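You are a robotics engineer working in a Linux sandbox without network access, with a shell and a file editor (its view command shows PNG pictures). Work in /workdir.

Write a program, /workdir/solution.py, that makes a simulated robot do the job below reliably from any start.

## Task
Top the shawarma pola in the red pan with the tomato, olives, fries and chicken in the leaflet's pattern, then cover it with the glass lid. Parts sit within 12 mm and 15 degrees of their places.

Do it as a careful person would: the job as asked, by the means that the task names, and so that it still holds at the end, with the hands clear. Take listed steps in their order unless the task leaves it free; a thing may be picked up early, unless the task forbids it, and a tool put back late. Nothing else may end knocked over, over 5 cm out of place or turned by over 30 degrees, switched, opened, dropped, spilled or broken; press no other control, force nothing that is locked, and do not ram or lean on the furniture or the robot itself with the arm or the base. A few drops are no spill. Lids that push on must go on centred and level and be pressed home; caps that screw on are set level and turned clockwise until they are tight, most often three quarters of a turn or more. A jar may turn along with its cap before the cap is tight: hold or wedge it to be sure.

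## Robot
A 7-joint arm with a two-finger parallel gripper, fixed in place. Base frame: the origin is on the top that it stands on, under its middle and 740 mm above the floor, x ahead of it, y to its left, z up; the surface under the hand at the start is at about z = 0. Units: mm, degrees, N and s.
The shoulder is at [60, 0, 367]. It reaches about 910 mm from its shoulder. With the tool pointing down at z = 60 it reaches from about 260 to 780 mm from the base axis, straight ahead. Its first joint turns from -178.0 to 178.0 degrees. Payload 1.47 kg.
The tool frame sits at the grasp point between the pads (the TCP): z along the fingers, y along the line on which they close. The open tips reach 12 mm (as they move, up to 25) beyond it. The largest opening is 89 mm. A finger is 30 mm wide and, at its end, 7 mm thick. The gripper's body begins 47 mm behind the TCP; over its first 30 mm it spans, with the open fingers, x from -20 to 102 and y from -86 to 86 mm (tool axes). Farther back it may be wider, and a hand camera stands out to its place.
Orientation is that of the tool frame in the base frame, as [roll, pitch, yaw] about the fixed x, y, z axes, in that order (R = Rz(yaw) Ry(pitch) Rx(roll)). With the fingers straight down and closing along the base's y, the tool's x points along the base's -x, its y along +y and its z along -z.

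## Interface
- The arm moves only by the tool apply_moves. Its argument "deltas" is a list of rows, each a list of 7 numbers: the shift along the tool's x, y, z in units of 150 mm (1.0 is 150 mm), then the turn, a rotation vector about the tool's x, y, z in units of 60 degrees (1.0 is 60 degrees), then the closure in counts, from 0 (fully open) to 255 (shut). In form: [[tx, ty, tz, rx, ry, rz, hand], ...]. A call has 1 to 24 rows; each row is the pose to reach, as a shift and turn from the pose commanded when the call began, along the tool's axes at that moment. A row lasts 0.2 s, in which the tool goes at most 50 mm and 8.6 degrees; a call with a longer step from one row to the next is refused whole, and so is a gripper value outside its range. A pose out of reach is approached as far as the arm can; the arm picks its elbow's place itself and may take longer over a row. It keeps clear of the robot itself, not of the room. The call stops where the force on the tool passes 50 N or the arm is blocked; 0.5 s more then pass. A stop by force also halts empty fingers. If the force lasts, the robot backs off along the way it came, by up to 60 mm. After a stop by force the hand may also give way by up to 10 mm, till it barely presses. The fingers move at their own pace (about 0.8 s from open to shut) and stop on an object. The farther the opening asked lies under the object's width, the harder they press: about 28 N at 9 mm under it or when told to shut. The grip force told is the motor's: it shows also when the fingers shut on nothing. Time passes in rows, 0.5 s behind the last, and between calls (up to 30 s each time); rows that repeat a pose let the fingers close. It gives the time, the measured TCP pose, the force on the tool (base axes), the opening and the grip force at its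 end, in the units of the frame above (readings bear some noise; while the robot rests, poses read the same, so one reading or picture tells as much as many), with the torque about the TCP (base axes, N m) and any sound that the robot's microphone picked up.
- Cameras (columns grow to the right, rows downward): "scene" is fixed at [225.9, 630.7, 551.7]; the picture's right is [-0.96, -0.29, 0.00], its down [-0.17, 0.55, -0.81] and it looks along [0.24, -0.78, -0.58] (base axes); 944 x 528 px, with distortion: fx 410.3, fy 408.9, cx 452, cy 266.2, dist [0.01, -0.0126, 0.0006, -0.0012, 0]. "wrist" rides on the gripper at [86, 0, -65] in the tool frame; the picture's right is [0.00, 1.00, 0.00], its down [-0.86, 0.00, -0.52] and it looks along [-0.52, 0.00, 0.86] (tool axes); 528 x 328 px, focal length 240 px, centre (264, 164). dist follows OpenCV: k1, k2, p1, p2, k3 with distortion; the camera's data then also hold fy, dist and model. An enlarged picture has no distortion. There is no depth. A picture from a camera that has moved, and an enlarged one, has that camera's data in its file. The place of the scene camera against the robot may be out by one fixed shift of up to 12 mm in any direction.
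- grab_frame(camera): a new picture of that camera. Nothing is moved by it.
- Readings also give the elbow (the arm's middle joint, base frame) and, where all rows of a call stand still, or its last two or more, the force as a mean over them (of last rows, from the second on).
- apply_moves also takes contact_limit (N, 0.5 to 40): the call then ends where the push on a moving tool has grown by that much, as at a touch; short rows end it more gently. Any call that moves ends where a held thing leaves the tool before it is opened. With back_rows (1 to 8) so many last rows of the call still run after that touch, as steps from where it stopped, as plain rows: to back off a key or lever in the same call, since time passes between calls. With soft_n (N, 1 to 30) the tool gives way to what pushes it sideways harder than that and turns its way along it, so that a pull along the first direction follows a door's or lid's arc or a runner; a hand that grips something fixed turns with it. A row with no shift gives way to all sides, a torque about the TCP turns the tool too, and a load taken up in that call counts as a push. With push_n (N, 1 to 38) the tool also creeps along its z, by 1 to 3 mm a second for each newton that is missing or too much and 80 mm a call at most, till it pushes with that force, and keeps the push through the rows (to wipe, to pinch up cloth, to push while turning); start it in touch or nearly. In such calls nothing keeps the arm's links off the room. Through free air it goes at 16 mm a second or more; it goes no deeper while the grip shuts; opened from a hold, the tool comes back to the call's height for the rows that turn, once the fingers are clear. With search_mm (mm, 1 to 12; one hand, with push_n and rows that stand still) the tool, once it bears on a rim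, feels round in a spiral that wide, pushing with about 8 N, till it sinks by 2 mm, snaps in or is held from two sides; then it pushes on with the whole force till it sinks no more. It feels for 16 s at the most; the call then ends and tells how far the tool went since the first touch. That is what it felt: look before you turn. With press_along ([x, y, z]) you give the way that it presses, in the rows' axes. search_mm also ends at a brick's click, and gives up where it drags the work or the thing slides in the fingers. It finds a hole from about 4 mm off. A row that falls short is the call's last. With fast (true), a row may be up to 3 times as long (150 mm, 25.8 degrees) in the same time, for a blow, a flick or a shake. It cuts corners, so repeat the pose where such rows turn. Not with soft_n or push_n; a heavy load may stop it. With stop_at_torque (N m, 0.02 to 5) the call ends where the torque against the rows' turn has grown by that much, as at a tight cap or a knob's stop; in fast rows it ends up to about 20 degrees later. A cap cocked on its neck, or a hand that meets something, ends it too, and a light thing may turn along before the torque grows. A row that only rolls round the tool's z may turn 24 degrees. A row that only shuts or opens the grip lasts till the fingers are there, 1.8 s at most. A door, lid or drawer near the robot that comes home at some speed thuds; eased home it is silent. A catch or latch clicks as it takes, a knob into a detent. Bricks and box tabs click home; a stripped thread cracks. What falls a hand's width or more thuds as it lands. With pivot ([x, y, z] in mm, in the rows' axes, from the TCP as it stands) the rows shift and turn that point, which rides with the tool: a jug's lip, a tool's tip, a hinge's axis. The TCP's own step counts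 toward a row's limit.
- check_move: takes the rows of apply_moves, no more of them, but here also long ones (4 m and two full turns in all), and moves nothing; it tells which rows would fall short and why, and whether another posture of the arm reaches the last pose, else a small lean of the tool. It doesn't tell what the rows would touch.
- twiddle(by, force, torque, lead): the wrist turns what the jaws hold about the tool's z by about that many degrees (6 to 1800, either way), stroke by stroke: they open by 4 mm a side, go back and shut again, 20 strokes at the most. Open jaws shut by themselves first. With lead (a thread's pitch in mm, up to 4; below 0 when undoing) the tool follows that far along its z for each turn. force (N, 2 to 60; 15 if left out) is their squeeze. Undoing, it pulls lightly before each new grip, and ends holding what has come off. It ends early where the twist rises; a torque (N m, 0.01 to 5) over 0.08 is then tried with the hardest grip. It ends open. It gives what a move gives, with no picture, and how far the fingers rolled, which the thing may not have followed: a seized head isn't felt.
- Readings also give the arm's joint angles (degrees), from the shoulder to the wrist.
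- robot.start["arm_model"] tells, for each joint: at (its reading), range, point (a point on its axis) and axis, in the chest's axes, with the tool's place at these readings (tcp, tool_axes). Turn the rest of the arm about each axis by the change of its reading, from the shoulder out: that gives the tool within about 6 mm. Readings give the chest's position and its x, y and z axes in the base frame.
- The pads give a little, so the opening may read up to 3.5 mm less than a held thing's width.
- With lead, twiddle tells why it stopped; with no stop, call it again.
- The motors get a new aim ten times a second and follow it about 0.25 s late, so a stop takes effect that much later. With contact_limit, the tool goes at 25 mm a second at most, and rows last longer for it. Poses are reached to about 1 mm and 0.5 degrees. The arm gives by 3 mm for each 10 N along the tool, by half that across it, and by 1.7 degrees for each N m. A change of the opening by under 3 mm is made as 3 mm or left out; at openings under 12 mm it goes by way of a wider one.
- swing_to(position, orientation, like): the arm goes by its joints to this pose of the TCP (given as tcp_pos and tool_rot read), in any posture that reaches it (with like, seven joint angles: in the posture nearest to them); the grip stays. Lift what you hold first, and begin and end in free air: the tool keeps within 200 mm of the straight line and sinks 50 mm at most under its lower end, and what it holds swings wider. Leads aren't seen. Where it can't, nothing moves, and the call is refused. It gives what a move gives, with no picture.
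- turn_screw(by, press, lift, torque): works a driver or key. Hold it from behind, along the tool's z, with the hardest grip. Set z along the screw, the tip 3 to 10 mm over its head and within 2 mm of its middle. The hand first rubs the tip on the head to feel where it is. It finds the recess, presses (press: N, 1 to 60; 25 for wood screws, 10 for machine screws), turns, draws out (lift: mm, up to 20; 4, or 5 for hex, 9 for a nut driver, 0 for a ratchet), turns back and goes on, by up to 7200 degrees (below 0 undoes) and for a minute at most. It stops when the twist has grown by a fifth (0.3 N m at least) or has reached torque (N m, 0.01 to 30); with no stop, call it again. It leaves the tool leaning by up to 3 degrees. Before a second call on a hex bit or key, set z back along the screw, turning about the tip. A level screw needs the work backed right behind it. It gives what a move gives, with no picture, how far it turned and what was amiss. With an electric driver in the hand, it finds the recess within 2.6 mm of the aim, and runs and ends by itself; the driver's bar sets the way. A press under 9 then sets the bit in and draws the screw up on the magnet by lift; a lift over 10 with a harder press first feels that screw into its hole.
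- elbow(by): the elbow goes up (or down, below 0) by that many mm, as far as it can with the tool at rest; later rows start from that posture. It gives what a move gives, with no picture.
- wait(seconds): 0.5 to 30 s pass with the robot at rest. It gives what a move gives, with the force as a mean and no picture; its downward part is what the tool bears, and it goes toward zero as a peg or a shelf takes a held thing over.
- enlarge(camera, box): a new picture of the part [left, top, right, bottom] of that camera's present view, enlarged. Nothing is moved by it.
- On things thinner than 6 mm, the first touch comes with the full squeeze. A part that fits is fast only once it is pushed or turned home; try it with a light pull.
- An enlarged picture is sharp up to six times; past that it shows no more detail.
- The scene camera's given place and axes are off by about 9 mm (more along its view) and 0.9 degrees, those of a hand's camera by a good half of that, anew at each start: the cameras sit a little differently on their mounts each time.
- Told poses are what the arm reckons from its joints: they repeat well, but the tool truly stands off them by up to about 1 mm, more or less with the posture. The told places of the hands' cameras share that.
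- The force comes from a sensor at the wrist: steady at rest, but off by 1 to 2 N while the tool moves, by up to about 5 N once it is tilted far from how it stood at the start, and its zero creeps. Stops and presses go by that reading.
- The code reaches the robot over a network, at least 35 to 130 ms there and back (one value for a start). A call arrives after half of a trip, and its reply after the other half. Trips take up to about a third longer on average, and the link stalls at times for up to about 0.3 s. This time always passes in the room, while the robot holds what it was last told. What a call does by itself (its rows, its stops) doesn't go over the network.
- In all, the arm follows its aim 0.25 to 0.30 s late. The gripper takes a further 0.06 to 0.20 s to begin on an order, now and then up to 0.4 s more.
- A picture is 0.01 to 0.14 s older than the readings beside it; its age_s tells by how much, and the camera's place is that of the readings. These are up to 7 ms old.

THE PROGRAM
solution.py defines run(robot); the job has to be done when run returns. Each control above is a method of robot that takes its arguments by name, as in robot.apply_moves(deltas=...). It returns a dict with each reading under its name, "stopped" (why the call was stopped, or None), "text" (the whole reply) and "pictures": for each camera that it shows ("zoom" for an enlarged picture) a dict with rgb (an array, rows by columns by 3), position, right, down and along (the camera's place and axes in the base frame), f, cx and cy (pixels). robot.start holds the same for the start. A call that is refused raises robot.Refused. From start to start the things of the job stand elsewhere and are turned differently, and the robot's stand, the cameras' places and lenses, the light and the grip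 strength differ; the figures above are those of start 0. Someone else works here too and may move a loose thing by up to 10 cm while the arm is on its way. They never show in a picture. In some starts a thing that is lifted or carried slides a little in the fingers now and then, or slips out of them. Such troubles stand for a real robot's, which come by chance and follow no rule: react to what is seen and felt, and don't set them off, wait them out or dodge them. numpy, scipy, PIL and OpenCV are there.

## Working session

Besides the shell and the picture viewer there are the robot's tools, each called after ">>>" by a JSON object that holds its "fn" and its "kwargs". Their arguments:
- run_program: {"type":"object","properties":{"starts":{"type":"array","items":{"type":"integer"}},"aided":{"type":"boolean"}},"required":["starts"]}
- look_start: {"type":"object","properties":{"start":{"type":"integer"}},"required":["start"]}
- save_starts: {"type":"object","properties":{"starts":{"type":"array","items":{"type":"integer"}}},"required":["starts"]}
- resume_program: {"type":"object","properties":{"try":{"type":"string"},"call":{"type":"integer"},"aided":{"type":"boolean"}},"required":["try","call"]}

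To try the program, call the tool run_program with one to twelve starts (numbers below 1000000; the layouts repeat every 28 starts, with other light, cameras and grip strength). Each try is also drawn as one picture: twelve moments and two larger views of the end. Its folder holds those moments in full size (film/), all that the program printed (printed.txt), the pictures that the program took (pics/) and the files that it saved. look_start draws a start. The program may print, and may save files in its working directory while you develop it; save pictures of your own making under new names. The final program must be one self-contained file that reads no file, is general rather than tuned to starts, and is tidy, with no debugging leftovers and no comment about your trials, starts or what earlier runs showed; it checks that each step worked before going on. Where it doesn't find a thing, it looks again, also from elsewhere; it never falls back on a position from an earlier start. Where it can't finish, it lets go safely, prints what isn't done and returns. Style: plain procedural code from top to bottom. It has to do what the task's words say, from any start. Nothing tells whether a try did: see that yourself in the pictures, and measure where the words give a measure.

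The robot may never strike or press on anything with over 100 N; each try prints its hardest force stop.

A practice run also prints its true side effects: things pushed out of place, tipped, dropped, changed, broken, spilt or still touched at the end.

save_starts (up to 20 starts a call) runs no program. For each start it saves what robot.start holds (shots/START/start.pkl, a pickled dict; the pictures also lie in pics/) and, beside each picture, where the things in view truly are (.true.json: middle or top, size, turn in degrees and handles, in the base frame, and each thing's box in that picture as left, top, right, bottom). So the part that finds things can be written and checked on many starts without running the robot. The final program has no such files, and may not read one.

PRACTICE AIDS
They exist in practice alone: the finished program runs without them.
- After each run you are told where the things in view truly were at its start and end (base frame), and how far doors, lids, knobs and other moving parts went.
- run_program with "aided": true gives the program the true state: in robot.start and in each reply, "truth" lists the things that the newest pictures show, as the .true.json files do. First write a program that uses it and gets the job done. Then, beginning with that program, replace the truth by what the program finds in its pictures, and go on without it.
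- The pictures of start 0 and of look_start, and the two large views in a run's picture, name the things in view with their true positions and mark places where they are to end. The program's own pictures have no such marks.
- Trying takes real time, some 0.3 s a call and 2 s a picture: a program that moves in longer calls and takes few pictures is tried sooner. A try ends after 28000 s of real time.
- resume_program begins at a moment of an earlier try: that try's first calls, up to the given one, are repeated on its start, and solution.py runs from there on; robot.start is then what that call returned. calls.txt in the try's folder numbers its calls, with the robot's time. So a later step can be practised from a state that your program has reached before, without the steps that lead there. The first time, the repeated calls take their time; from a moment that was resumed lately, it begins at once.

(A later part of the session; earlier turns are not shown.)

```bash
cd /workdir && cat src/a_const.py src/b_motion.py && cat tmp/droptest2.py && cat dev.py build.py
```

```text
"""Top the pola with tomato, olives, fries and chicken as the leaflet shows, then put the lid on.

Units are mm and degrees in the base frame. A pose is [x, y, z, yaw, lean_x, lean_y]: at yaw 0 the
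hand camera is on the side away from the robot, and the lean tips the fingers that way from plumb.
The lid's pose is told in the same way, by the top of its knob and the axis that runs down from there.
"""
import cv2
import numpy as np
from scipy import ndimage
from scipy.optimize import least_squares
from scipy.spatial.transform import Rotation

# Heights above the table, and sizes of the kitchenware.
MAT_Z, POLA_Z, RIM_Z = 10, 30, 65
POLA_RADIUS, PAN_RADIUS = 120, 124.5
HANDLE_REACH, HANDLE_WIDTH, HANDLE_Z = 158, 72, 53
LID_HEIGHT, KNOB_WIDTH, KNOB_HEIGHT = 60, 38, 13
PARKED_Z, SEATED_Z, CARRIED_Z = 70, 119, 144  # the top of the knob, with the lid on the mat, on the pan and over it
KNOB_LEVELS = np.arange(63, 134)  # where that top can be while the lid rests on anything
LEAFLET_WIDTH, LEAFLET_HEIGHT, LEAFLET_DEPTH = 428, 265, 160
TABLE_BORDER = 40  # bare table between the mat and the front edge
STAND_FRONT, STAND_SIDE, STAND_Z = 135, 140, 105

# Length, width and height of each topping, in the leaflet's order.
SIZES = {'tomato': (34, 34, 10), 'olive': (19, 19, 10), 'fry': (64, 12, 12), 'chicken': (34, 23, 16)}
CHICKEN_OUTLINE = [(16.7, 2.9), (14.4, 8.3), (12.1, 10.1), (9.2, 10.9), (-4.3, 11.7), (-9.2, 11), (-14.9, 8.6),
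                   (-16.5, 6), (-15.7, -2.8), (-14.3, -5.2), (-10.2, -8.5), (-6.2, -10.8), (-2, -11.6), (8.3, -9.8),
                   (12.2, -7), (16, 0)]
# The leaflet's pattern: count, radius, first bearing from the handles' axis, turn from the radius.
PATTERN = {'tomato': (1, 0, 0, 0), 'olive': (6, 50, 30, 0), 'fry': (6, 68, 0, 0), 'chicken': (6, 88, 30, 90)}

SHIFT_ALLOWED, TURN_ALLOWED = 12, 15

# The opening that holds each topping. The tomato is soft and bears only a light grip.
GRIPS = {'tomato': 30.5, 'olive': 11, 'fry': 4, 'chicken': 9}

# The hand above its fingers, as x, y and z ranges in the tool frame: body, plug, camera and wrist.
HAND_BOXES = [((-38, 38), (-55, 55), (-170, -47)), ((-58, -38), (-25, 25), (-125, -77)),
              ((62, 108), (-25, 25), (-95, -46)), ((-55, 55), (-55, 55), (-340, -170))]
CAMERA = np.array([86, 0, -65])
SHOULDER = np.array([60, 0])
WIDE_OPEN = 89
HOME, HOME_JOINTS = (450, -45, 260), [0, 0, 0, 140, 0, 40, 0]

PLAN_Z = 20       # the level onto which pictures are flattened
CARRY_Z = 108     # at this height the fingers pass over the pan
HOPELESS = 150    # a pose that costs this much is not tried

arm = {}
world = {}


class Unfinished(Exception):
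    """A step that the rest depends on could not be done."""


# ---------------------------------------------------------------- geometry

def unit(angle):
    return np.stack([np.cos(np.radians(angle)), np.sin(np.radians(angle))], -1)


def bearing(vector):
    return np.degrees(np.arctan2(vector[..., 1], vector[..., 0]))


def wrap(angle, span=360):
    return (angle + span / 2) % span - span / 2


def length(vector):
    return np.linalg.norm(vector, axis=-1)


def rotation(order, *angles):
    """Rotation matrices for every combination of these angles about the named fixed axes."""
    combinations = np.stack(np.meshgrid(*angles, indexing='ij'), -1).reshape(-1, len(order))
    return Rotation.from_euler(order, combinations, degrees=True).as_matrix()


def pose(position, yaw=0.0, lean=(0.0, 0.0)):
    return np.array([*position, yaw, *lean], float)


def tool_axes(poses):
    none = np.zeros_like(poses[..., 0])
    lean = Rotation.from_rotvec(np.stack([poses[..., 5], -poses[..., 4], none], -1), degrees=True)
    yaw = Rotation.from_rotvec(np.stack([none, none, poses[..., 3]], -1), degrees=True)
    return (lean * yaw).as_matrix() * [1, -1, -1]


def as_pose(position, axes, yaw):
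    """The pose that has these tool axes, with its yaw counted on from about this one."""
    lean = unit(bearing(axes[:, 2])) * np.degrees(np.arccos(np.clip(-axes[2, 2], -1, 1)))
    turned = -bearing(axes[:, 0] @ tool_axes(pose((0, 0, 0), 0, lean)))
    return pose(position, yaw + wrap(turned - yaw), lean)


def placed(poses, points):
    """Points of the tool frame as they stand in the base frame at each of these poses."""
    return poses[:, None, :3] + points @ tool_axes(poses).transpose(0, 2, 1)


def circle(radius, z, centre=(0, 0)):
    return np.column_stack([centre + radius * unit(np.arange(0, 360, 10)), np.full(36, z)])


def lattice(*ranges, spacing):
    """Points that fill a box."""
    ticks = [np.linspace(low, high, int(np.ceil(abs(high - low) / spacing)) + 1) for low, high in ranges]
    return np.stack(np.meshgrid(*ticks), -1).reshape(-1, len(ranges))


def shape(kind):
    """Points on the outside of a topping, about its middle."""
    half = np.array(SIZES[kind]) / 2
    if kind == 'fry':
        return lattice((-8, 8), (-0.5, 0.5), (-0.5, 0.5), spacing=1) * half / [8, 0.5, 0.5]
    if kind == 'chicken':
        return np.array([(*np.multiply(corner, np.sqrt(1 - z * z)), z * half[2])
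                         for corner in CHICKEN_OUTLINE for z in (-0.97, -0.75, -0.4, 0, 0.4, 0.75, 0.97)])
    waist = 0.87 if kind == 'olive' else 0.97
    return np.vstack([circle(waist, -1), circle(1, -0.3), circle(1, 0.3), circle(waist, 1)]) * half


def is_round(kind):
    return SIZES[kind][0] == SIZES[kind][1]


def period(kind):
    """The least turn after which a long topping looks the same."""
    return 360 if kind == 'chicken' else 180


def tip_length(opening):
    """How far the fingertips reach beyond the TCP."""
    return np.sqrt(55 ** 2 - (opening / 2 - 9) ** 2) - 30


def finger_boxes(opening):
    """One finger with its linkage, as x, y and z ranges in the tool frame."""
    tip, inner = tip_length(opening), opening / 2
    return [((-15.5, 15.5), (inner, inner + 7), (tip - 14, tip)),
            ((-16, 16), (inner, inner + 14), (tip - 50, tip - 14)),
            ((-20, 20), (inner, inner + 30), (tip - 62, tip - 50)),
            ((-20, 20), (0, min(inner + 52, 88)), (tip - 85, tip - 62))]


def block(middle, yaw, half, top, rounding=0):
    """An upright box with rounded corners that stands on the table."""
    return {'middle': np.array(middle[:2], float), 'yaw': yaw, 'half': np.array(half), 'top': top,
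            'rounding': rounding}


def outside(box, points):
    """The level distance of points from a block, negative within it."""
    local = (points[..., :2] - box['middle']) @ unit(box['yaw'] + np.array([0, 90])).T
    beyond = np.abs(local) - box['half'] + box['rounding']
    return length(np.maximum(beyond, 0)) + np.minimum(beyond.max(-1), 0) - box['rounding']


def in_pan(points):
    return length(points[..., :2] - world['pan']) < PAN_RADIUS


def ground(points, margin=0):
    """The height of what lies under these points: pola, mat or table."""
    return np.where(in_pan(points), POLA_Z, np.where(outside(world['mat'], points) < margin, MAT_Z, 0))


# ---------------------------------------------------------------- moving

def take_reading(reply, yaw):
    """Note the hand's pose and the state of arm and fingers."""
    axes = Rotation.from_euler('xyz', reply['tool_rot'], degrees=True).as_matrix()
    arm.update(pose=as_pose(reply['tcp_pos'], axes, yaw), joints=reply['joint angles'],
               width=reply['grip_width'], holding=reply['finger_force'] > 0.8 and reply['grip_width'] > 6)


def path(ways, step=45, turn=8.3):
    """Poses in even steps along straight lines from the present pose through these."""
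    poses, start = [], arm['pose']
    for end in ways:
        change = end - start
        count = int(np.ceil(max(length(change[:3]) / step, (abs(change[3]) + length(change[4:])) / turn)))
        poses += [start + change * number / count for number in range(1, count + 1)]
        start = end
    return np.array(poses or [start])


def rows(start, poses):
    axes = tool_axes(start)
    shifts = (poses[:, :3] - start[:3]) @ axes / 150
    turns = Rotation.from_matrix(axes.T @ tool_axes(poses)).as_rotvec(degrees=True) / 60
    return [row + [arm['closure']] for row in np.hstack([shifts, turns]).tolist()]


def reachable(ways):
    try:
        return 'would fall short' not in arm['robot'].check_move(deltas=rows(arm['pose'], path(ways, 1000, 90)[:24]))
    except arm['robot'].Refused:
        return False


def follow(poses, **options):
    """Go through these poses, one to a row; false if the arm is stopped or falls short."""
    for first in range(0, len(poses), 24):
        part = poses[first:first + 24]
        reply = arm['robot'].apply_moves(deltas=rows(poses[first - 1] if first else arm['pose'], part), **options)
        take_reading(reply, part[-1, 3])
        dev_move(reply, part[-1], options)  # dev
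        if reply['stopped'] or np.abs(arm['pose'] - part[-1]).max() > 5:
            return False
    return True


def set_opening(opening):
    """Ask for an opening; the fingers take it up during the next move."""
    arm['closure'] = round(255 * (1 - min(opening, WIDE_OPEN) / WIDE_OPEN))


def grip(opening):
    set_opening(opening)
    follow(path([]))


def raised(where, z):
    return pose((*where[:2], max(where[2], z)), where[3], where[4:])


def backed(where, distance):
    """The pose drawn back along the fingers."""
    return pose(where[:3] - distance * tool_axes(where)[:, 2], where[3], where[4:])


def passing_height():
    """The height at which the hand passes over the pan, even if what it holds should swing down."""
    return max(CARRY_Z, RIM_Z + 22 + arm['overhang']) if arm['holding'] else CARRY_Z


def hover(where):
    """The pose above a grasp from which the hand can leave; close to its base the arm must stay low."""
    return raised(backed(where, 20), np.interp(length(where[:2] - SHOULDER), (160, 240), (75, passing_height())))


def free_air(where):
    """The nearest pose in which the hand can turn, clear of the pan, the lid, the leaflet and the robot."""
    where = raised(where, passing_height() + (0 if world['lid'] is None else world['lid'][2] - PARKED_Z))
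    if world['leaflet'] is not None:
        middle, _, back = leaflet_frame()
        ahead = -back / LEAFLET_DEPTH
        where[:2] += ahead * max(0, 100 - (where[:2] - middle) @ ahead)
    where[0] = max(where[0], 300 + 3 * max(0, where[4]) + 0.35 * (where[2] - CARRY_Z))
    return where


def route(start, end):
    return [free_air(start), free_air(end), end]


def travel(end):
    return follow(path(route(arm['pose'], end)))


def lower(end, push=4):
    """Ease the hand down to a pose; returns how far above it a touch ended the move."""
    near, last = backed(end, 20), backed(end, 6)
    creep = [last + (end - last) * share for share in (1 / 3, 2 / 3, 1)]
    follow(np.vstack([path([near, last], 20), creep]), contact_limit=push)
    return arm['pose'][2] - end[2]


def lift():
    return follow(path([backed(arm['pose'], 20), hover(arm['pose'])], 20))


def go_home():
    """Bring the open hand before the robot and the arm into its plainest posture."""
    set_opening(WIDE_OPEN)
    if not travel(pose(HOME)):
        travel(pose(HOME, arm['pose'][3]))
    try:
        reply = arm['robot'].swing_to(position=list(HOME), orientation=[180, 0, 0], like=HOME_JOINTS)
        take_reading(reply, 0)
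    except arm['robot'].Refused:
        take_reading(arm['robot'].elbow(by=300), arm['pose'][3])
    note('home', np.array(arm['joints']).round())  # dev


def contorted():
    """Whether the elbow has swung far to one side or the wrist has rolled over."""
    return np.any(np.abs(arm['joints'][0:5:2]) > (75, 50, 75))




def top_pola():
    if not world['inspected']:
        inspect_pattern()
        note('INSPECTED pan', world['pan'])
def dev_slip(lifted, above):
    """first carry only: let the lid go on the way, or believe the pan elsewhere"""
    if DEV.get('slip') is None: return
    d = DEV.pop('slip'); way = (lifted - above)[:2] / length((lifted - above)[:2])
    there = above + np.r_[d * way + DEV['side'] * way[::-1] * [1, -1], 0, 0, 0, 0]
    follow(path([lifted, there], 15))
    grip(KNOB_WIDTH + 24)
    above[:] = lifted[:] = arm['pose']; note('DROPPED', d)
    raise Slip()
class Slip(Exception): pass
real_carry = carry_lid
def carry_lid(goal):
    try: return real_carry(goal)
    except Slip:
        world['lid'] = pose((*(arm['pose'][:2] + [10 - 40, 0]), SEATED_Z)); return None
def job(robot):
    joints = robot.start['joint angles']
    arm.update(robot=robot, closure=0, overhang=0)
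    take_reading(robot.start, joints[0] + joints[2] - joints[6] - joints[4] * np.cos(np.radians(joints[5])))
    world.update({'camera error': np.zeros(6), 'white': np.zeros(3, np.float32), 'leaflet': None, 'lid': None,
                  'pieces': [], 'missed': [], 'tries': {kind: np.zeros(PATTERN[kind][0]) for kind in SIZES},
                  'turns': 0, 'inspected': True})
    rng = np.random.default_rng(int(abs(sum(robot.start['tcp_pos'])) * 10) + SALT)
    d = float(rng.choice([-1, -1, -1, 10, 22, 35, 55, 80, 120, 170, 220, 245]))
    survey()
    if d < 0:
        shift = rng.uniform(15, 90) * unit(rng.uniform(60, 300)); world['pan'] = world['pan'] + shift; print('pan believed off by', shift)
    else:
        DEV.update(slip=d, side=float(rng.uniform(-15, 15))); print('dropped at', d)
    DEV['budget'] = 330
    try: cover(); print('covered at', DEV['t'])
    except Unfinished as e: print('NOT DONE', e)
    go_home()
SALT = 1


# ---------------------------------------------------------------- dev hooks
import pickle, time, traceback
np.set_printoptions(precision=1, suppress=True, linewidth=200)
DEV = {'t': 0, 'views': [], 'truth': [], 'log': None, 'final': [], 'budget': 1100, 'real': 8000, 't0': time.time()}
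def note(*a):
    if DEV['log'] is None: DEV['log'] = open('log.txt', 'w')
    print(f"{DEV['t']:6.1f} c{DEV.get('n',0)}", *[round(float(x), 2) if isinstance(x, (float, np.floating)) else x for x in a], file=DEV['log'], flush=True)
def dev_move(reply, target, options):
    DEV['t'] = reply['t']; DEV['grip'] = reply['finger_force']; off = arm['pose'] - target
    if reply['stopped'] or np.abs(off).max() > 2.5:
        note('  move', (reply['stopped'] or '')[:60], 'to', target, 'off', off, 'F', reply['force'], 'J', reply['joint angles'])
    DEV.setdefault('moves', []).append((reply['t'], target, off, reply['joint angles'], reply['force'], reply['grip_width'], reply['elbow']))
def dev_view(view):
    pic = view['picture']
    ok, png = cv2.imencode('.png', pic['rgb'])
    DEV['views'].append(dict(t=DEV['t'], pic={**pic, 'rgb': png}, hand=view['hand'], truth=DEV['truth'], world=pickle.loads(pickle.dumps(world))))
    note('  view', len(DEV['views']) - 1, view['hand'][0], 'zoom' if pic['f'] > 300 else '')
def dev_near(middle, kind):
    T = [t for t in DEV['truth'] if kind[:3] in t['name']]
    return min(T, key=lambda t: length(np.array(t['centre'][:2]) - middle[:2]), default=None)
def dev_truth(fit):
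    t = dev_near(fit['middle'], fit['kind'])
    if t: note('   truth err', fit['middle'] - t['centre'], 'yaw', t['yaw'], 'err', round(wrap(bearing(fit['axes'][:, 0]) - t['yaw'], 180), 1), 'tilt', t['tilt'])
def dev_map():
    note('map', ' '.join(f"{p['kind'][:3]}{p['middle'].round().astype(int).tolist()}{p['share']:.2f}{'L' if p.get('laid') else ''}" for p in world['pieces']))
def dev_final():
    dev_map()
    print('laid', {k: PATTERN[k][0] - len(empty_slots(k)) for k in SIZES}, 't', DEV['t'])
class Budget(Exception): pass
class Spy:
    def __init__(s, robot): s.r = robot; s.start = robot.start; s.Refused = robot.Refused
    def __getattr__(s, name):
        def call(**kw):
            if DEV['t'] > DEV['budget'] or time.time() - DEV['t0'] > DEV['real']: raise Budget()
            reply = getattr(s.r, name)(**kw); DEV['n'] = DEV.get('n', 0) + 1
            if name in ('grab_frame', 'enlarge'): DEV['truth'] = reply.get('truth') or []
            if name == 'check_move' and 'would fall short' in reply: note('  short', reply['would fall short'][:110])
            return reply
        return call
job = run
def run(robot):
    t = time.time()
    try: job(Spy(robot))
    except Budget: print('OUT OF BUDGET'); dev_map()
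    except Exception: note(traceback.format_exc()); print(traceback.format_exc()[-600:])
    pickle.dump({k: v for k, v in DEV.items() if k != 'log'}, open('dev.pkl', 'wb')); note('real', time.time() - t, 'cpu', time.process_time())
def dev_slip(lifted, above): pass
import glob,sys
s=''.join(open(f).read() for f in sorted(glob.glob('/workdir/src/[a-z]_*.py')))
if 'dev' in sys.argv: s+=open('/workdir/dev.py').read()
else: s=''.join(l for l in s.splitlines(True) if not l.rstrip().endswith('# dev'))
if 'dev' not in sys.argv:
    s=s.replace("    view = as_view(picture, (arm['pose'], arm['width'], loaded))\n    return view\n","    return as_view(picture, (arm['pose'], arm['width'], loaded))\n")
    s=s.replace("    zoom = as_view(reply['pictures']['zoom'], view['hand'])\n    return zoom\n","    return as_view(reply['pictures']['zoom'], view['hand'])\n")
    s=s.rstrip()+'\n'
for f in sys.argv[1:]:
    if f.endswith('.py'): s+=open(f).read()
open('/workdir/solution.py','w').write(s); compile(s,'solution.py','exec'); print(s.count('\n'),'lines')
```

```bash
cd /workdir; cat tmp/ed.py; cp -r src tmp/src_v7
```

```text
import sys
def rep(f,a,b,n=1):
    p='/workdir/src/'+f; s=open(p).read()
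    assert s.count(a)==n,(f,a[:60],s.count(a)); open(p,'w').write(s.replace(a,b))
def between(f,a,b,new):
    p='/workdir/src/'+f; s=open(p).read(); i=s.index(a); j=s.index(b,i); open(p,'w').write(s[:i]+new+s[j:])
```

```bash
cd /workdir && cat src/d_scene.py
```

```text
# ---------------------------------------------------------------- finding the kitchenware

def table_plan(views, kind, z):
    """The cells of the table at a level, and which of them have this colour in any of the views."""
    plans = [flatten(view, (560, -100), 560, 2.5, z=z) for view in views]
    return plans[0]['points'][..., :2], np.any([coloured(plan, kind) for plan in plans], 0)


def find_mat(views):
    cells, green = table_plan(views, 'mat', MAT_Z)
    cells = cells[patch_areas(ndimage.binary_opening(green, disc(8, 2.5)), 2.5) > 8000]
    if not len(cells):
        return None
    middle, size, yaw = cv2.minAreaRect(cells.astype(np.float32))
    return block(middle, yaw, np.array(size) / 2 + 1, MAT_Z)


def find_leaflet(views):
    """The two ends of the leaflet's lower edge; it stands behind the mat and faces it."""
    cells, paper = table_plan(views, 'paper', 0)
    from_mat = cells - world['mat']['middle']
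    paper &= (outside(world['mat'], cells) > 5) & (from_mat[..., 1] < 0) & (np.abs(from_mat[..., 0]) < 430)
    cells = cells[patch_areas(ndimage.binary_opening(ndimage.binary_fill_holes(paper), np.ones((9, 9))), 2.5) > 6000]
    if not len(cells):
        return None
    normals = unit(np.arange(50, 130, 0.5))
    depths = (cells @ normals.T).max(0) - cells @ normals.T
    best = np.maximum(25 - depths, 0).sum(0).argmax()
    normal, along = normals[best], normals[best][::-1] * [1, -1]
    ends = cells[depths[:, best] < 18] @ along
    if abs(np.ptp(ends) - LEAFLET_WIDTH) > 30:
        return None
    return np.outer([ends.min(), ends.max()], along) + normal * ((cells @ normal).max() + 2)


def spot_pan(view, near, reach):
    """The rough middle of the pola and how much of it shows."""
    plan = flatten(view, near, reach + POLA_RADIUS, 3, z=POLA_Z)
    mask = coloured(plan, 'pola') & (outside(world['mat'], plan['points']) < 40)
    _, share, middle = match(plan, votes(plan, mask), circle(POLA_RADIUS, 0), np.append(near, POLA_Z))
    return share, middle[:2]


def pola_edge(view, middle):
    """The pixels at which the pale pola meets the pan's dark wall."""
    rays, radii = unit(np.arange(0, 360, 3)), np.arange(106, 135, 0.5)
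    points = np.dstack([middle + rays[:, None] * radii[:, None], np.full((len(rays), len(radii)), POLA_Z)])
    drop = -ndimage.gaussian_filter1d(sample(view, view['rgb'][..., 0], points), 2, axis=1, order=1)
    steepest = drop.max(1, keepdims=True)
    weights = np.maximum(drop - steepest / 2, 0) * (np.abs(radii - radii[drop.argmax(1), None]) < 4) + 1e-9
    edge = np.column_stack([middle + rays * np.average(0 * drop + radii, 1, weights)[:, None], points[:, 0, 2]])
    in_sight = (sample(view, view['open'], points).min(1) > 0.99) & (rays @ (view['origin'][:2] - middle) < 105)
    return project(view, edge[in_sight])


def off_circle(view, pixels, middle):
    return length(sight(view, pixels, POLA_Z)[:, :2] - middle) - POLA_RADIUS


def fit_pan(views, near, slack):
    """The error of the camera's mount and the pan's middle that make the pola the same circle in all views.

    The slack is how far the mount may be from what is known of it, in mm and in tenths of a degree.
    """
    def residuals(guess):
        rings = [off_circle(mounted(view['picture'], guess[:6]), pixels, guess[6:])
                 for view, pixels in zip(views, rims)]
        return np.concatenate(rings + [(guess[:6] - world['camera error']) * [1, 1, 1, 10, 10, 10] / slack])

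    spots = [(view, *spot_pan(view, near, 120)) for view in views]
    views = [view for view, share, _ in spots if share > 0.3]
    rims = [pola_edge(view, middle) for view, share, middle in spots if share > 0.3]
    found = np.r_[world['camera error'], near]
    for _ in range(3):
        if sum(map(len, rims)) < 24 * slack + 20:
            return None
        fit = least_squares(residuals, found, loss='soft_l1', f_scale=0.3)
        found = fit.x
        rims = [pola_edge({**view, **mounted(view['picture'], found[:6])}, found[6:]) for view in views]
    return found if np.percentile(np.abs(fit.fun), 80) < 1.5 else None


def find_handles(views):
    """The bearing of the axis through the pan's handles."""
    angles = np.arange(0, 180, 0.5)
    bar = lattice((HANDLE_REACH - 7, HANDLE_REACH - 3), (-20, 20), spacing=4)
    legs = lattice((133, 146), (27, 31), spacing=2)
    loop = np.vstack([bar, legs, legs * [1, -1]])
    loops = np.column_stack([np.vstack([loop, -loop]), np.full(2 * len(loop), HANDLE_Z)])
    points = np.append(world['pan'], 0) + loops @ rotation('z', angles).transpose(0, 2, 1)
    darkness = 0
    for view in views:
        shade = np.log(view['rgb'].max(-1) + 10)
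        dark = np.minimum(cv2.morphologyEx(shade, cv2.MORPH_BLACKHAT, disc(25, 1)), 0.6) * view['open']
        darkness = darkness + sample(view, dark, points).mean(1)
    darkness = ndimage.gaussian_filter1d(darkness, 2, mode='wrap')
    return angles[darkness.argmax()] if darkness.max() > 1.5 * np.median(darkness) + 0.1 else None


def knob_shape(lid):
    """Points on the knob of a lid in this pose, about the middle of its top."""
    rings = [circle(KNOB_WIDTH / 2 - 2, 0), circle(KNOB_WIDTH / 2, 2), circle(KNOB_WIDTH / 2, KNOB_HEIGHT)]
    return np.vstack(rings) @ tool_axes(lid).T


def spot_knob(view, lid, reach):
    """How well the knob shows within reach of where it should be, and the place of its top."""
    plan = flatten(view, lid, reach + KNOB_WIDTH / 2, 0.5, z=lid[2])
    return match(plan, votes(plan, coloured(plan, 'knob')), knob_shape(lid), lid[:3])[1:]


def rim_evidence(view, lids):
    """For each pose of the lid, how plainly a light grey ring shows where its metal rim would be."""
    evidence, seen = 0, True
    for radius, weight in ((109, -0.5), (117, 0.5), (122, 0.5), (130, -0.5)):
        ring = colours(view, placed(lids, circle(radius, LID_HEIGHT - 8)))
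        grey, light = 1.6 - 4 * ring['saturation'], np.log(ring['rgb'].max(-1) + 4) - world['white'][1] + 1.2
        evidence, seen = evidence + weight * grey.clip(0, 1) * light.clip(0, 1.2), seen & ring['seen']
    return (evidence * seen).mean(1)


def fit_rim(views, tops, spacing):
    """How plainly the rim shows and the lid's pose, for the best lean about the best of these tops of its knob."""
    lids = np.array([pose(top, 0, lean) for top in tops for lean in lattice((-24, 24), (-24, 24), spacing=spacing)])
    lying = np.isin(lids[:, 2], (PARKED_Z, SEATED_Z)) & (length(lids[:, 4:]) == 0)
    evidence = np.mean([rim_evidence(view, lids) for view in views], 0) + 0.06 * lying
    return evidence.max(), lids[evidence.argmax()]


def find_lid(view, near, reach, step, levels):
    """The pose of the lid near a place, with its top on one of these levels: a dark knob within a metal rim."""
    plan = flatten(view, near, reach + KNOB_WIDTH, step, z=near[2])
    dark = coloured(plan, 'knob')
    wide = ndimage.binary_opening(dark | ~plan['seen'], disc(24, step), border_value=1)
    labels, count = ndimage.label(dark & wide & (patch_areas(wide, step) < 3000))
    best, found = 0.2, None
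    for label in range(1, count + 1):
        patch = labels == label
        _, share, top = match(plan, votes(plan, patch), knob_shape(near), plan['points'][patch].mean(0))
        if share > 0.15 and outside(world['mat'], top) < 20:
            evidence, lid = fit_rim([view], [at_height(view, top, level) for level in levels], 4)
            DEV.setdefault('cands', []).append((share, evidence, lid))  # dev
            if evidence > best:
                best, found = evidence, lid
    return found


def measure_lid(views, sightings):
    """The lid's pose from its knob in a steep and a slanted view and its rim in both, or None if they disagree."""
    steep, slanted = (at_height(view, lid[:3], KNOB_LEVELS[:, None]) for view, lid in zip(views, sightings))
    tops = ((2 * steep + slanted) / 3)[length(steep - slanted) < 8]
    if not len(tops):
        return None
    evidence, lid = fit_rim(views, tops, 2)
    DEV['joint'] = evidence  # dev
    return lid if evidence > 0.25 else None


def handle_blocks():
    return [block(world['pan'] + unit(angle) * (HANDLE_REACH - 18), angle, (18, HANDLE_WIDTH / 2), RIM_Z, 10)
            for angle in (world['handles'], world['handles'] + 180)]


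def leaflet_frame():
    """The middle of the leaflet's lower edge, half that edge, and the way to the top of its back."""
    first, last = world['leaflet']
    half = (last - first) / 2
    return first + half, half, unit(bearing(half) - 90) * LEAFLET_DEPTH


def bare(view):
    """The pixels that show pola, mat or table, and not the pan's wall, the lid or the leaflet."""
    pan = world['pan']
    solids = [np.vstack([circle(PAN_RADIUS + 2, z, pan) for z in (MAT_Z + 6, RIM_Z + 2)])]
    for angle in (world['handles'], world['handles'] + 180):
        corners = lattice((120, HANDLE_REACH + 2), (-41, 41), (HANDLE_Z - 8, HANDLE_Z + 8), spacing=100)
        solids.append(np.append(pan, 0) + corners @ rotation('z', angle)[0].T)
    solids.append(lattice((0, STAND_FRONT), (-STAND_SIDE, STAND_SIDE), (0, STAND_Z), spacing=400))
    if world['lid'] is not None:
        rim = np.vstack([circle(PAN_RADIUS + 4, LID_HEIGHT - up) for up in (0, 14)])
        solids.append(placed(world['lid'][None], rim)[0])
    if world['leaflet'] is not None:
        middle, half, back = leaflet_frame()
        rise = min(1, (view['origin'][2] - 40) / LEAFLET_HEIGHT)
        solids.append(np.array([[*(middle + side * half + up * back), up * LEAFLET_HEIGHT]
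                                for side in (-1, 1) for up in (0, rise)]))
    hidden = np.any([covered(view, points) for points in solids], 0)
    pola = covered(view, circle(POLA_RADIUS - 2, POLA_Z, pan)) & covered(view, circle(POLA_RADIUS - 1, RIM_Z, pan))
    return pola | ~hidden
```

```bash
cd /workdir && for s in 3 25 0 17; do echo == $s; grep -E "lid|seated|DROP|LID" runs/036_start$s/log.txt | grep -v "^.*seated" | cut -c1-330 | head -14; done
```

```text
== 3
       [ 714.4, -295.1]]), 'lid': array([893.7, -67. ,  70. ,   0. ,   0. ,   0. ]), 'missed': [], 'tries': {'tomato': array([0.]), 'olive': array([0., 0., 0., 0., 0., 0.]), 'fry': array([0., 0., 0., 0., 0., 0.]), 'chicken': array([0., 0., 0., 0., 0., 0.])}, 'turns': 0, 'inspected': True, 'mat': {'middle': array([553.7, -45. ]),
  37.2 c23 lid [891.7 -66.   70.    0.    0.    0. ] [893.8 -66.   70.    0.    0.    0. ] [892.4 -66.   70.    0.    0.    0. ] 0.75 [([891.0, -67.0, 40.0], 0)]
  37.2 c23 lid at [892.4 -66.   70.    0.    0.    0. ] [339.2 -21.4] askew 49.0 felt False
  44.3 c27 lid gripped [882.8 -65.2  75.1  -4.5  39.9  -3.2] 25.9 0.1
  52.4 c35 lid [845.4 -42.   70.    0.    0.    0. ] [844.  -39.9  70.    0.    0.    0. ] [845.  -41.3  70.    0.    0.    0. ] 0.76 [([844.0, -42.0, 40.0], 0)]
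  52.4 c35 lid at [845.  -41.3  70.    0.    0.    0. ] [291.7   3.3] askew 49.0 felt False
  71.7 c51 lid gripped [835.3 -40.8  75.1  -3.   39.9  -2.1] 37.8 27.9
  76.0 c53 DROPPED 220.0
  80.3 c58 lid None None None 0.76 [([777.0, -44.0, 68.0], 14)]
  84.5 c64 lid [783.9 -43.6  98.    0.  -12.    0. ] [786.  -42.2  98.    0.  -16.    0. ] [784.6 -43.2  98.    0.  -14.    0. ] 0.79 [([777.0, -44.0, 68.0], 14)]
  84.5 c64 lid at [784.6 -43.2  98.    0.  -14.    0. ] [231.3   1.5] askew 21.0 felt False
  91.2 c68 lid gripped [776.4 -42.6 105.2  -3.1  25.9  -2.3] 38.1 28.3
 113.5 c81 lid [846.7 -40.5  70.    0.    0.    0. ] [846.  -41.2  70.    0.    0.    0. ] [846.4 -40.7  70.    0.    0.    0. ] 0.67 [([845.0, -42.0, 40.0], 0)]
 113.5 c81 lid at [846.4 -40.7  70.    0.    0.    0. ] [293.1   3.9] askew 49.0 felt False
== 25
       [ 700.5, -268.1]]), 'lid': array([876.5,   5. ,  70. ,   0. ,   0. ,   0. ]), 'missed': [], 'tries': {'tomato': array([0.]), 'olive': array([0., 0., 0., 0., 0., 0.]), 'fry': array([0., 0., 0., 0., 0., 0.]), 'chicken': array([0., 0., 0., 0., 0., 0.])}, 'turns': 0, 'inspected': True, 'mat': {'middle': array([552.5, -45. ]),
  34.6 c23 lid [874.5   6.   70.    0.    0.    0. ] [875.2   6.   70.    0.    0.    0. ] [874.7   6.   70.    0.    0.    0. ] 0.79 [([874.0, 6.0, 40.0], 0)]
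  34.6 c23 lid at [874.7   6.   70.    0.    0.    0. ] [321.1  50.9] askew 49.0 felt False
  43.6 c27 lid gripped [865.    5.9  75.1   0.4  40.    0.3] 37.4 20.1
  49.9 c29 DROPPED 80.0
  54.6 c34 lid None None None 0.79 [([674.0, -16.0, 77.0], 19)]
  55.9 c37 lid None None None 0.79 [([674.0, -16.0, 77.0], 19)]
  57.5 c40 lid None None None 0.79 [([674.0, -16.0, 77.0], 19)]
  62.4 c46 lid [682.6 -12.9 105.    0.  -20.   -4. ] [684.7 -13.6 105.    0.  -20.   -4. ] [683.4 -13.1 106.    0.  -18.   -4. ] 0.61 [([674.0, -16.0, 77.0], 19)]
  62.4 c46 lid at [683.4 -13.1 106.    0.  -18.   -4. ] [129.8  31.8] askew 18.44 felt False
  70.0 c50 lid gripped [675.7 -12.5 113.8   0.3  22.   -4.3] 37.4 19.4
  92.4 c63 lid [876.1   7.1  70.    0.    0.    0. ] [878.9   8.5  70.    0.    0.    0. ] [877.    7.6  70.    0.    0.    0. ] 0.74 [([875.0, 7.0, 40.0], 0)]
  92.4 c63 lid at [877.    7.6  70.    0.    0.    0. ] [323.4  52.5] askew 49.0 felt False
 112.8 c81 lid gripped [867.3   7.5  75.1   0.5  40.    0.4] 37.4 20.0
== 0
       [ 834.2, -271.6]]), 'lid': array([ 844. , -105.8,   70. ,    0. ,    0. ,    0. ]), 'missed': [], 'tries': {'tomato': array([0.]), 'olive': array([0., 0., 0., 0., 0., 0.]), 'fry': array([0., 0., 0., 0., 0., 0.]), 'chicken': array([0., 0., 0., 0., 0., 0.])}, 'turns': 0, 'inspected': True, 'mat': {'middle': array([550. , -4
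  35.6 c23 lid [ 844.  -106.8   70.     0.     0.     0. ] [ 844.7 -106.    70.     0.     0.     0. ] [ 844.2 -106.5   70.     0.     0.     0. ] 0.77 [([843.0, -108.0, 40.0], 0)]
  35.6 c23 lid at [ 844.2 -106.5   70.     0.     0.     0. ] [ 302.7 -125.1] askew 49.0 felt False
  42.0 c27 lid gripped [ 834.6 -105.2   75.1   -7.7   39.6   -5.4] 37.1 27.9
  99.0 c63 lid None None None 0.77 [([601.0, 612.0, -710.0], 0)]
 104.7 c68 lid None None None 0.77 [([601.0, 612.0, -710.0], 0)]
 106.2 c71 lid None None None 0.77 [([601.0, 612.0, -710.0], 0)]
 108.3 c74 lid None None None 0.77 [([601.0, 612.0, -710.0], 0)]
 110.1 c77 lid None None None 0.77 [([601.0, 612.0, -710.0], 0)]
 111.5 c80 lid None None None 0.77 [([601.0, 612.0, -710.0], 0)]
 113.4 c83 lid None None None 0.77 [([601.0, 612.0, -710.0], 0)]
 115.2 c86 lid None None None 0.77 [([601.0, 612.0, -710.0], 0)]
 116.7 c89 lid None None None 0.77 [([601.0, 612.0, -710.0], 0)]
 119.5 c92 lid None None None 0.77 [([601.0, 612.0, -710.0], 0)]
== 17
       [ 749.7, -246.9]]), 'lid': array([906.8,  27.7,  70. ,   0. ,   0. ,   0. ]), 'missed': [], 'tries': {'tomato': array([0.]), 'olive': array([0., 0., 0., 0., 0., 0.]), 'fry': array([0., 0., 0., 0., 0., 0.]), 'chicken': array([0., 0., 0., 0., 0., 0.])}, 'turns': 0, 'inspected': True, 'mat': {'middle': array([560.8, -30.3]),
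  36.4 c23 lid [906.8  27.7  70.    0.    0.    0. ] [906.8  27.7  70.    0.    0.    0. ] [906.8  27.7  70.    0.    0.    0. ] 0.66 [([905.0, 26.0, 40.0], 0)]
  36.4 c23 lid at [906.8  27.7  70.    0.    0.    0. ] [423.6  39.6] askew 49.0 felt False
  44.5 c27 lid gripped [897.1  27.4  75.1   1.9  40.    1.3] 37.5 28.3
 104.7 c66 lid [448.2 -12.1 105.    0.   16.   -4. ] [430.7 -14.2  84.    0.   24.   -4. ] None 0.21 [([454.0, -14.0, 80.0], 21)]
 109.7 c72 lid [448.3 -11.3 112.    0.   20.   -4. ] [440.8 -10.6 105.    0.   24.   -4. ] [444.8 -11.8 107.    0.   20.   -4. ] 0.62 [([454.0, -14.0, 80.0], 21)]
 109.7 c72 lid at [444.8 -11.8 107.    0.   20.   -4. ] [-38.4   0.1] askew 20.4 felt False
```

```bash
cd /workdir && for s in 3 25 8; do echo == $s; grep -E "held knob|seated|lid at|gripped|truth" runs/036_start$s/log.txt 2>/dev/null | cut -c1-300 | head -34; done; ls runs | grep ^036
```

```text
== 3
  37.2 c23 lid at [892.4 -66.   70.    0.    0.    0. ] [339.2 -21.4] askew 49.0 felt False
  44.3 c27 lid gripped [882.8 -65.2  75.1  -4.5  39.9  -3.2] 25.9 0.1
  52.4 c35 lid at [845.  -41.3  70.    0.    0.    0. ] [291.7   3.3] askew 49.0 felt False
  71.7 c51 lid gripped [835.3 -40.8  75.1  -3.   39.9  -2.1] 37.8 27.9
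  84.5 c64 lid at [784.6 -43.2  98.    0.  -14.    0. ] [231.3   1.5] askew 21.0 felt False
  91.2 c68 lid gripped [776.4 -42.6 105.2  -3.1  25.9  -2.3] 38.1 28.3
  93.9 c70 held knob 0.66 [846.7 -41.  144. ] [845.7 -41.5  70.    0.    0.    0. ] hand [836.  -40.9 148.7  -3.5  39.5  -2.7] drop [835.3 -40.7  75.1  -3.4  39.9  -2.4] [([844.0, -42.0, 113.0], 2)]
 104.6 c73 seated [835.3 -40.7] [ 0.2  0.4  0.7  0.   0.2 -0. ] 38.1
 113.5 c81 lid at [846.4 -40.7  70.    0.    0.    0. ] [293.1   3.9] askew 49.0 felt False
 131.9 c97 lid gripped [836.8 -40.2  75.1  -3.   39.9  -2.1] 37.8 27.9
 138.3 c100 held knob 0.57 [552.5 -42.4 144. ] [553.  -45.4 119.    0.    0.    0. ] hand [543.3 -44.9 148.4  -3.1  39.9  -1.9] drop [543.6 -44.1 124.1  -3.   39.9  -2.1] [([550.0, -45.0, 109.0], 0)]
 142.8 c102 seated [543.6 -44.1] [ 1.2 -0.7  4.  -0.1  0.3 -0.1] 38.1
 146.4 c104 seated [546.6 -44.1] [ 0.1 -0.4  4.2  0.2  0.   0.1] 38.1
 149.4 c106 seated [545.1 -41.5] [ 0.3 -0.8  8.2 -0.2  0.3  0.3] 38.1
 152.6 c108 seated [542.1 -41.5] [-1.1  0.9  8.5 -0.2 -0.4  0.1] 38.1
 155.8 c110 seated [540.6 -44.1] [ 0.8  0.2  7.   0.3  0.1 -0.3] 38.1
 158.8 c112 seated [542.1 -46.7] [-0.8  0.3  8.   0.1 -0.  -0.2] 38.1
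 162.2 c114 seated [545.1 -46.7] [ 0.3 -0.1  7.8  0.2 -0.  -0.3] 38.1
 165.7 c116 seated [547.9 -41.6] [-0.5 -2.   3.6 -0.2  0.3 -0.1] 38.1
 168.7 c118 seated [543.6 -39.1] [ 1.2  1.   8.7  0.  -0.1  0.9] 38.1
 171.9 c120 seated [539.3 -41.6] [-0.9  0.8  8.3 -0.1  0.3 -0.1] 38.1
 175.2 c122 seated [539.3 -46.6] [ 0.7  0.4  7.4  0.6 -0.3 -0.3] 38.1
 178.1 c124 seated [543.6 -49.1] [-0.8 -0.8  9.   0.1  0.1  0. ] 38.1
 181.6 c126 seated [547.9 -46.6] [-0.1  0.6  3.2  0.1 -0.1  0.3] 38.1
 185.1 c128 seated [547.9 -46.6] [ 0.9 -0.2  6.8  0.1  0.5 -0.2] 38.1
 195.2 c136 lid at [556.5 -46.5 122.    0.    2.    0. ] [ 3.2 -1.8] askew 3.0 felt False
 205.7 c140 lid gripped [546.7 -45.6 126.7  -5.4  41.8  -3.8] 37.8 27.5
 210.9 c142 held knob 0.65 [847.  -42.1 144. ] [846.  -41.6  70.    0.    0.    0. ] hand [836.3 -40.7 148.2  -5.6  39.9  -3.8] drop [836.8 -39.8  75.1  -5.3  39.8  -3.7] [([845.0, -42.0, 113.0], 2)]
 222.2 c145 seated [836.8 -39.8] [-0.7 -0.6 -0.3 -0.5  0.3  0.1] 37.8
 230.8 c153 lid at [847.  -40.1  70.    0.    0.    0. ] [293.7   4.5] askew 49.0 felt False
 249.3 c169 lid gripped [837.3 -39.6  75.1  -2.9  39.9  -2. ] 37.8 27.8
 255.8 c172 held knob 0.6 [553.7 -42.8 144. ] [553.2 -44.8 119.    0.    0.    0. ] hand [543.5 -44.3 147.5  -2.9  39.9  -2. ] drop [543.6 -44.1 124.1  -2.9  39.9  -2. ] [([552.0, -45.0, 112.0], 0)]
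 260.6 c174 seated [543.6 -44.1] [ 0.1 -0.3  0.9  0.   0.1 -0.1] 37.8
 275.3 c184 lid at [553.2 -44.  119.    0.    0.    0. ] [-0.1  0.6] askew 0.0 felt True
== 25
  34.6 c23 lid at [874.7   6.   70.    0.    0.    0. ] [321.1  50.9] askew 49.0 felt False
  43.6 c27 lid gripped [865.    5.9  75.1   0.4  40.    0.3] 37.4 20.1
  62.4 c46 lid at [683.4 -13.1 106.    0.  -18.   -4. ] [129.8  31.8] askew 18.44 felt False
  70.0 c50 lid gripped [675.7 -12.5 113.8   0.3  22.   -4.3] 37.4 19.4
  74.6 c52 held knob 0.64 [876.6   6.1 144. ] [875.1   6.1  70.    0.    0.    0. ] hand [865.4   6.3 148.6  -1.3  40.   -0.8] drop [865.    6.2  75.1  -1.2  40.   -0.8] [([875.0, 7.0, 113.0], 2)]
  85.2 c55 seated [865.    6.2] [ 0.2 -0.3  0.3 -0.2  0.1  0.3] 37.4
  92.4 c63 lid at [877.    7.6  70.    0.    0.    0. ] [323.4  52.5] askew 49.0 felt False
 112.8 c81 lid gripped [867.3   7.5  75.1   0.5  40.    0.4] 37.4 20.0
 119.7 c84 held knob 0.56 [552.4 -42.2 144. ] [553.4 -44.7 119.    0.    0.    0. ] hand [543.7 -44.8 148.3   0.7  40.    0.1] drop [543.9 -45.  124.1   0.5  40.    0.4] [([550.0, -44.0, 109.0], 0)]
 124.1 c86 seated [543.9 -45. ] [ 1.4 -0.9  3.8  0.1  0.4 -0.4] 37.4
 127.6 c88 seated [546.9 -45. ] [-0.1  0.1  3.7  0.1 -0.1 -0.2] 37.4
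 130.7 c90 seated [545.4 -42.4] [ 0.1 -0.1  7.1 -0.6 -0.1  0.7] 37.4
 133.9 c92 seated [542.4 -42.4] [-0.1 -1.   6.7 -0.1  0.3  0. ] 37.4
 137.0 c94 seated [540.9 -45. ] [ 0.2  1.   6.9  0.2 -0.2 -0.4] 37.4
 140.1 c96 seated [542.4 -47.6] [ 0.3  0.6  6.2  0.4  0.3 -0. ] 37.4
 143.3 c98 seated [545.4 -47.6] [ 0.2 -0.4  6.6  0.2 -0.3 -0.1] 37.4
 146.6 c100 seated [548.2 -42.5] [ 0.1 -2.   3.6 -0.4  0.2  0.2] 37.4
 149.5 c102 seated [543.9 -40. ] [ 0.3  1.5  8.5 -0.3  0.2  0.6] 37.4
 152.8 c104 seated [539.6 -42.5] [ 0.2 -0.3  5.9 -0.1  0.  -0.1] 37.4
 156.1 c106 seated [539.6 -47.5] [ 0.1  1.   5.8  0.6 -0.2 -0.6] 37.4
 159.2 c108 seated [543.9 -50. ] [-0.9  1.7  5.7  0.1 -0.   0.2] 37.4
 162.6 c110 seated [548.2 -47.5] [-0.2 -0.   4.8 -0.2  0.1  0.2] 37.4
 166.1 c112 seated [548.2 -42.5] [-0.  -1.4  2.4 -0.5 -0.2 -0.1] 37.4
 173.5 c120 lid at [555.6 -43.7 119.    0.    0.    0. ] [2.  1.2] askew 0.0 felt False
== 8
036_start0
036_start12
036_start14
036_start17
036_start19
036_start2
036_start21
036_start23
036_start25
036_start3
036_start6
036_start9
```

```bash
cd /workdir && for s in 0 17 2 6 9 12 14 19 21 23; do echo == $s $(head -1 runs/036_start$s/printed.txt); grep -E "seated|lid at" runs/036_start$s/log.txt | sed -E 's/.*seated \[[^]]*\] \[ *[-0-9.]+ +[-0-9.]+ +([-0-9.]+).*/\1/; s/.*lid at.*/|/' | tr '\n' ' '; echo; done; for d in runs/03[012]_start*; do grep -E "seated|lid at" $d/log.txt | sed -E 's/.*seated \[[^]]*\] \[ *[-0-9.]+ +[-0-9.]+ +([-0-9.]+).*/\1/; s/.*lid at.*/|/' | tr '\n' ' ' | cut -c1-150; echo; done
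```

```text
== 0 pan believed off by [-11. 62.4]
| 5.4 5.2 5.2 5.3 5.4 5.2 5.2 5.2 5.4 5.4 5.6 5.2 5.1 5.3 
== 17 pan believed off by [-76.9 18.1]
| 5.7 5.8 5.6 5.6 5.1 5.1 5.7 5.5 5.5 4.7 4.7 4.2 4.8 3.8 | 
== 2 dropped at 55.0
| | -1.5 | 1.2 | 
== 6 pan believed off by [-46. -62.5]
| 6.1 5.7 6. 5.9 5.9 6. 6.1 5.9 6. 5.9 6. 5.9 6. 5.9 | -2.8 | 0.6 | 
== 9 dropped at 220.0
| | -0.3 | -0.3 | 
== 12 dropped at 10.0
| | 2. | 0.6 | 
== 14 dropped at 10.0
| | 2.4 | 0.1 | 
== 19 pan believed off by [-27.7 -9.9]
| 5.1 5.1 5.2 5.1 5.3 5.3 5.1 5.1 5.2 5.2 5.2 5.2 5.1 5.3 | -1.3 | 0.1 | 
== 21 pan believed off by [-50.8 -56.4]
| 5.6 5.4 5.6 5.5 5.3 5.5 5.3 5.4 5.2 5.1 5.2 5.7 5.2 5.2 | 11.9 | -1.8 | 
== 23 dropped at 10.0
| | 1.3 | -1.1 | 
|   57.6 c32 seated (0, 0) [-1.1 -0.2  4.8 -0.3 -0.   0.5] 37.6 0.1 | 

|   51.8 c32 seated (0, 0) [-0.4  1.1  0.  -0.1 -0.1  0. ] 37.7 | 

|   52.5 c32 seated (0, 0) [-0.5  0.7  0.7  0.2  0.1  0.1] 38.0 | 

|   51.8 c32 seated (0, 0) [-0.2 -0.5  3.6 -0.1  0.   0.2] 37.2 3.9 3.9 3.8 2.3 | 

|   56.1 c32 seated (0, 0) [ 0.7  0.3  5.6  0.4  0.4 -0.1] 37.5 4.1 2.9 3.2 3.4 4.8 4.2   80.1 c46 seated (0, 0) [ 1.3 -0.3  3.2  0.5  0.2 -0.2] 37.5 

|   58.7 c32 seated (0, 0) [ 0.4 -1.3  0.2  0.1  0.2  0.1] 37.6 | 

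|   62.9 c38 seated (0, 0) [ 1.   0.4  2.7  0.4  0.1 -0.5] 37.8 2.6 -1.1 | 

|   53.3 c32 seated (0, 0) [ 1.   0.4  3.3  0.5  0.4 -0.4] 37.6 3.9 3. 3. 3.2 3.7 4.1   77.2 c46 seated (0, 0) [ 0.7 -0.3  3.3 -0.3 -0.1 -0.4] 37.6 | 

| 2.2 3.5 3.2 3.6 2.2 -1.1 | 

| | 3.9 4.9 4.1 3.9 3.9 7. 5.6 4. 5.8 4.2 5.8 7.1 5.8 3.7 | 

| 4.5 4.5 3.8 3.6 4.6 5.1 5. 0.3 | 

| 4.3 4.3 5.5 4.9 4.3 3. -0.4 | 

| 3.3 4.9 -0.6 | 

| 5.1 4. 4.1 4.2 5.2 5. 5.3 0.3 | 

| 1.5 | 

| 0. | 

| 3.1 -0.5 | 

| 5.1 3.4 3.2 3.3 3.5 4.5 4.7 -0.1 | 

| 3.3 3.5 8.7 8.1 6.2 6.8 2.9 6.8 7.6 6.6 5.5 7.1 2.8 5.7 | -0.1 | 

| 0.3 | 

| 2.9 0.2 | 

| -0.1 | 
```

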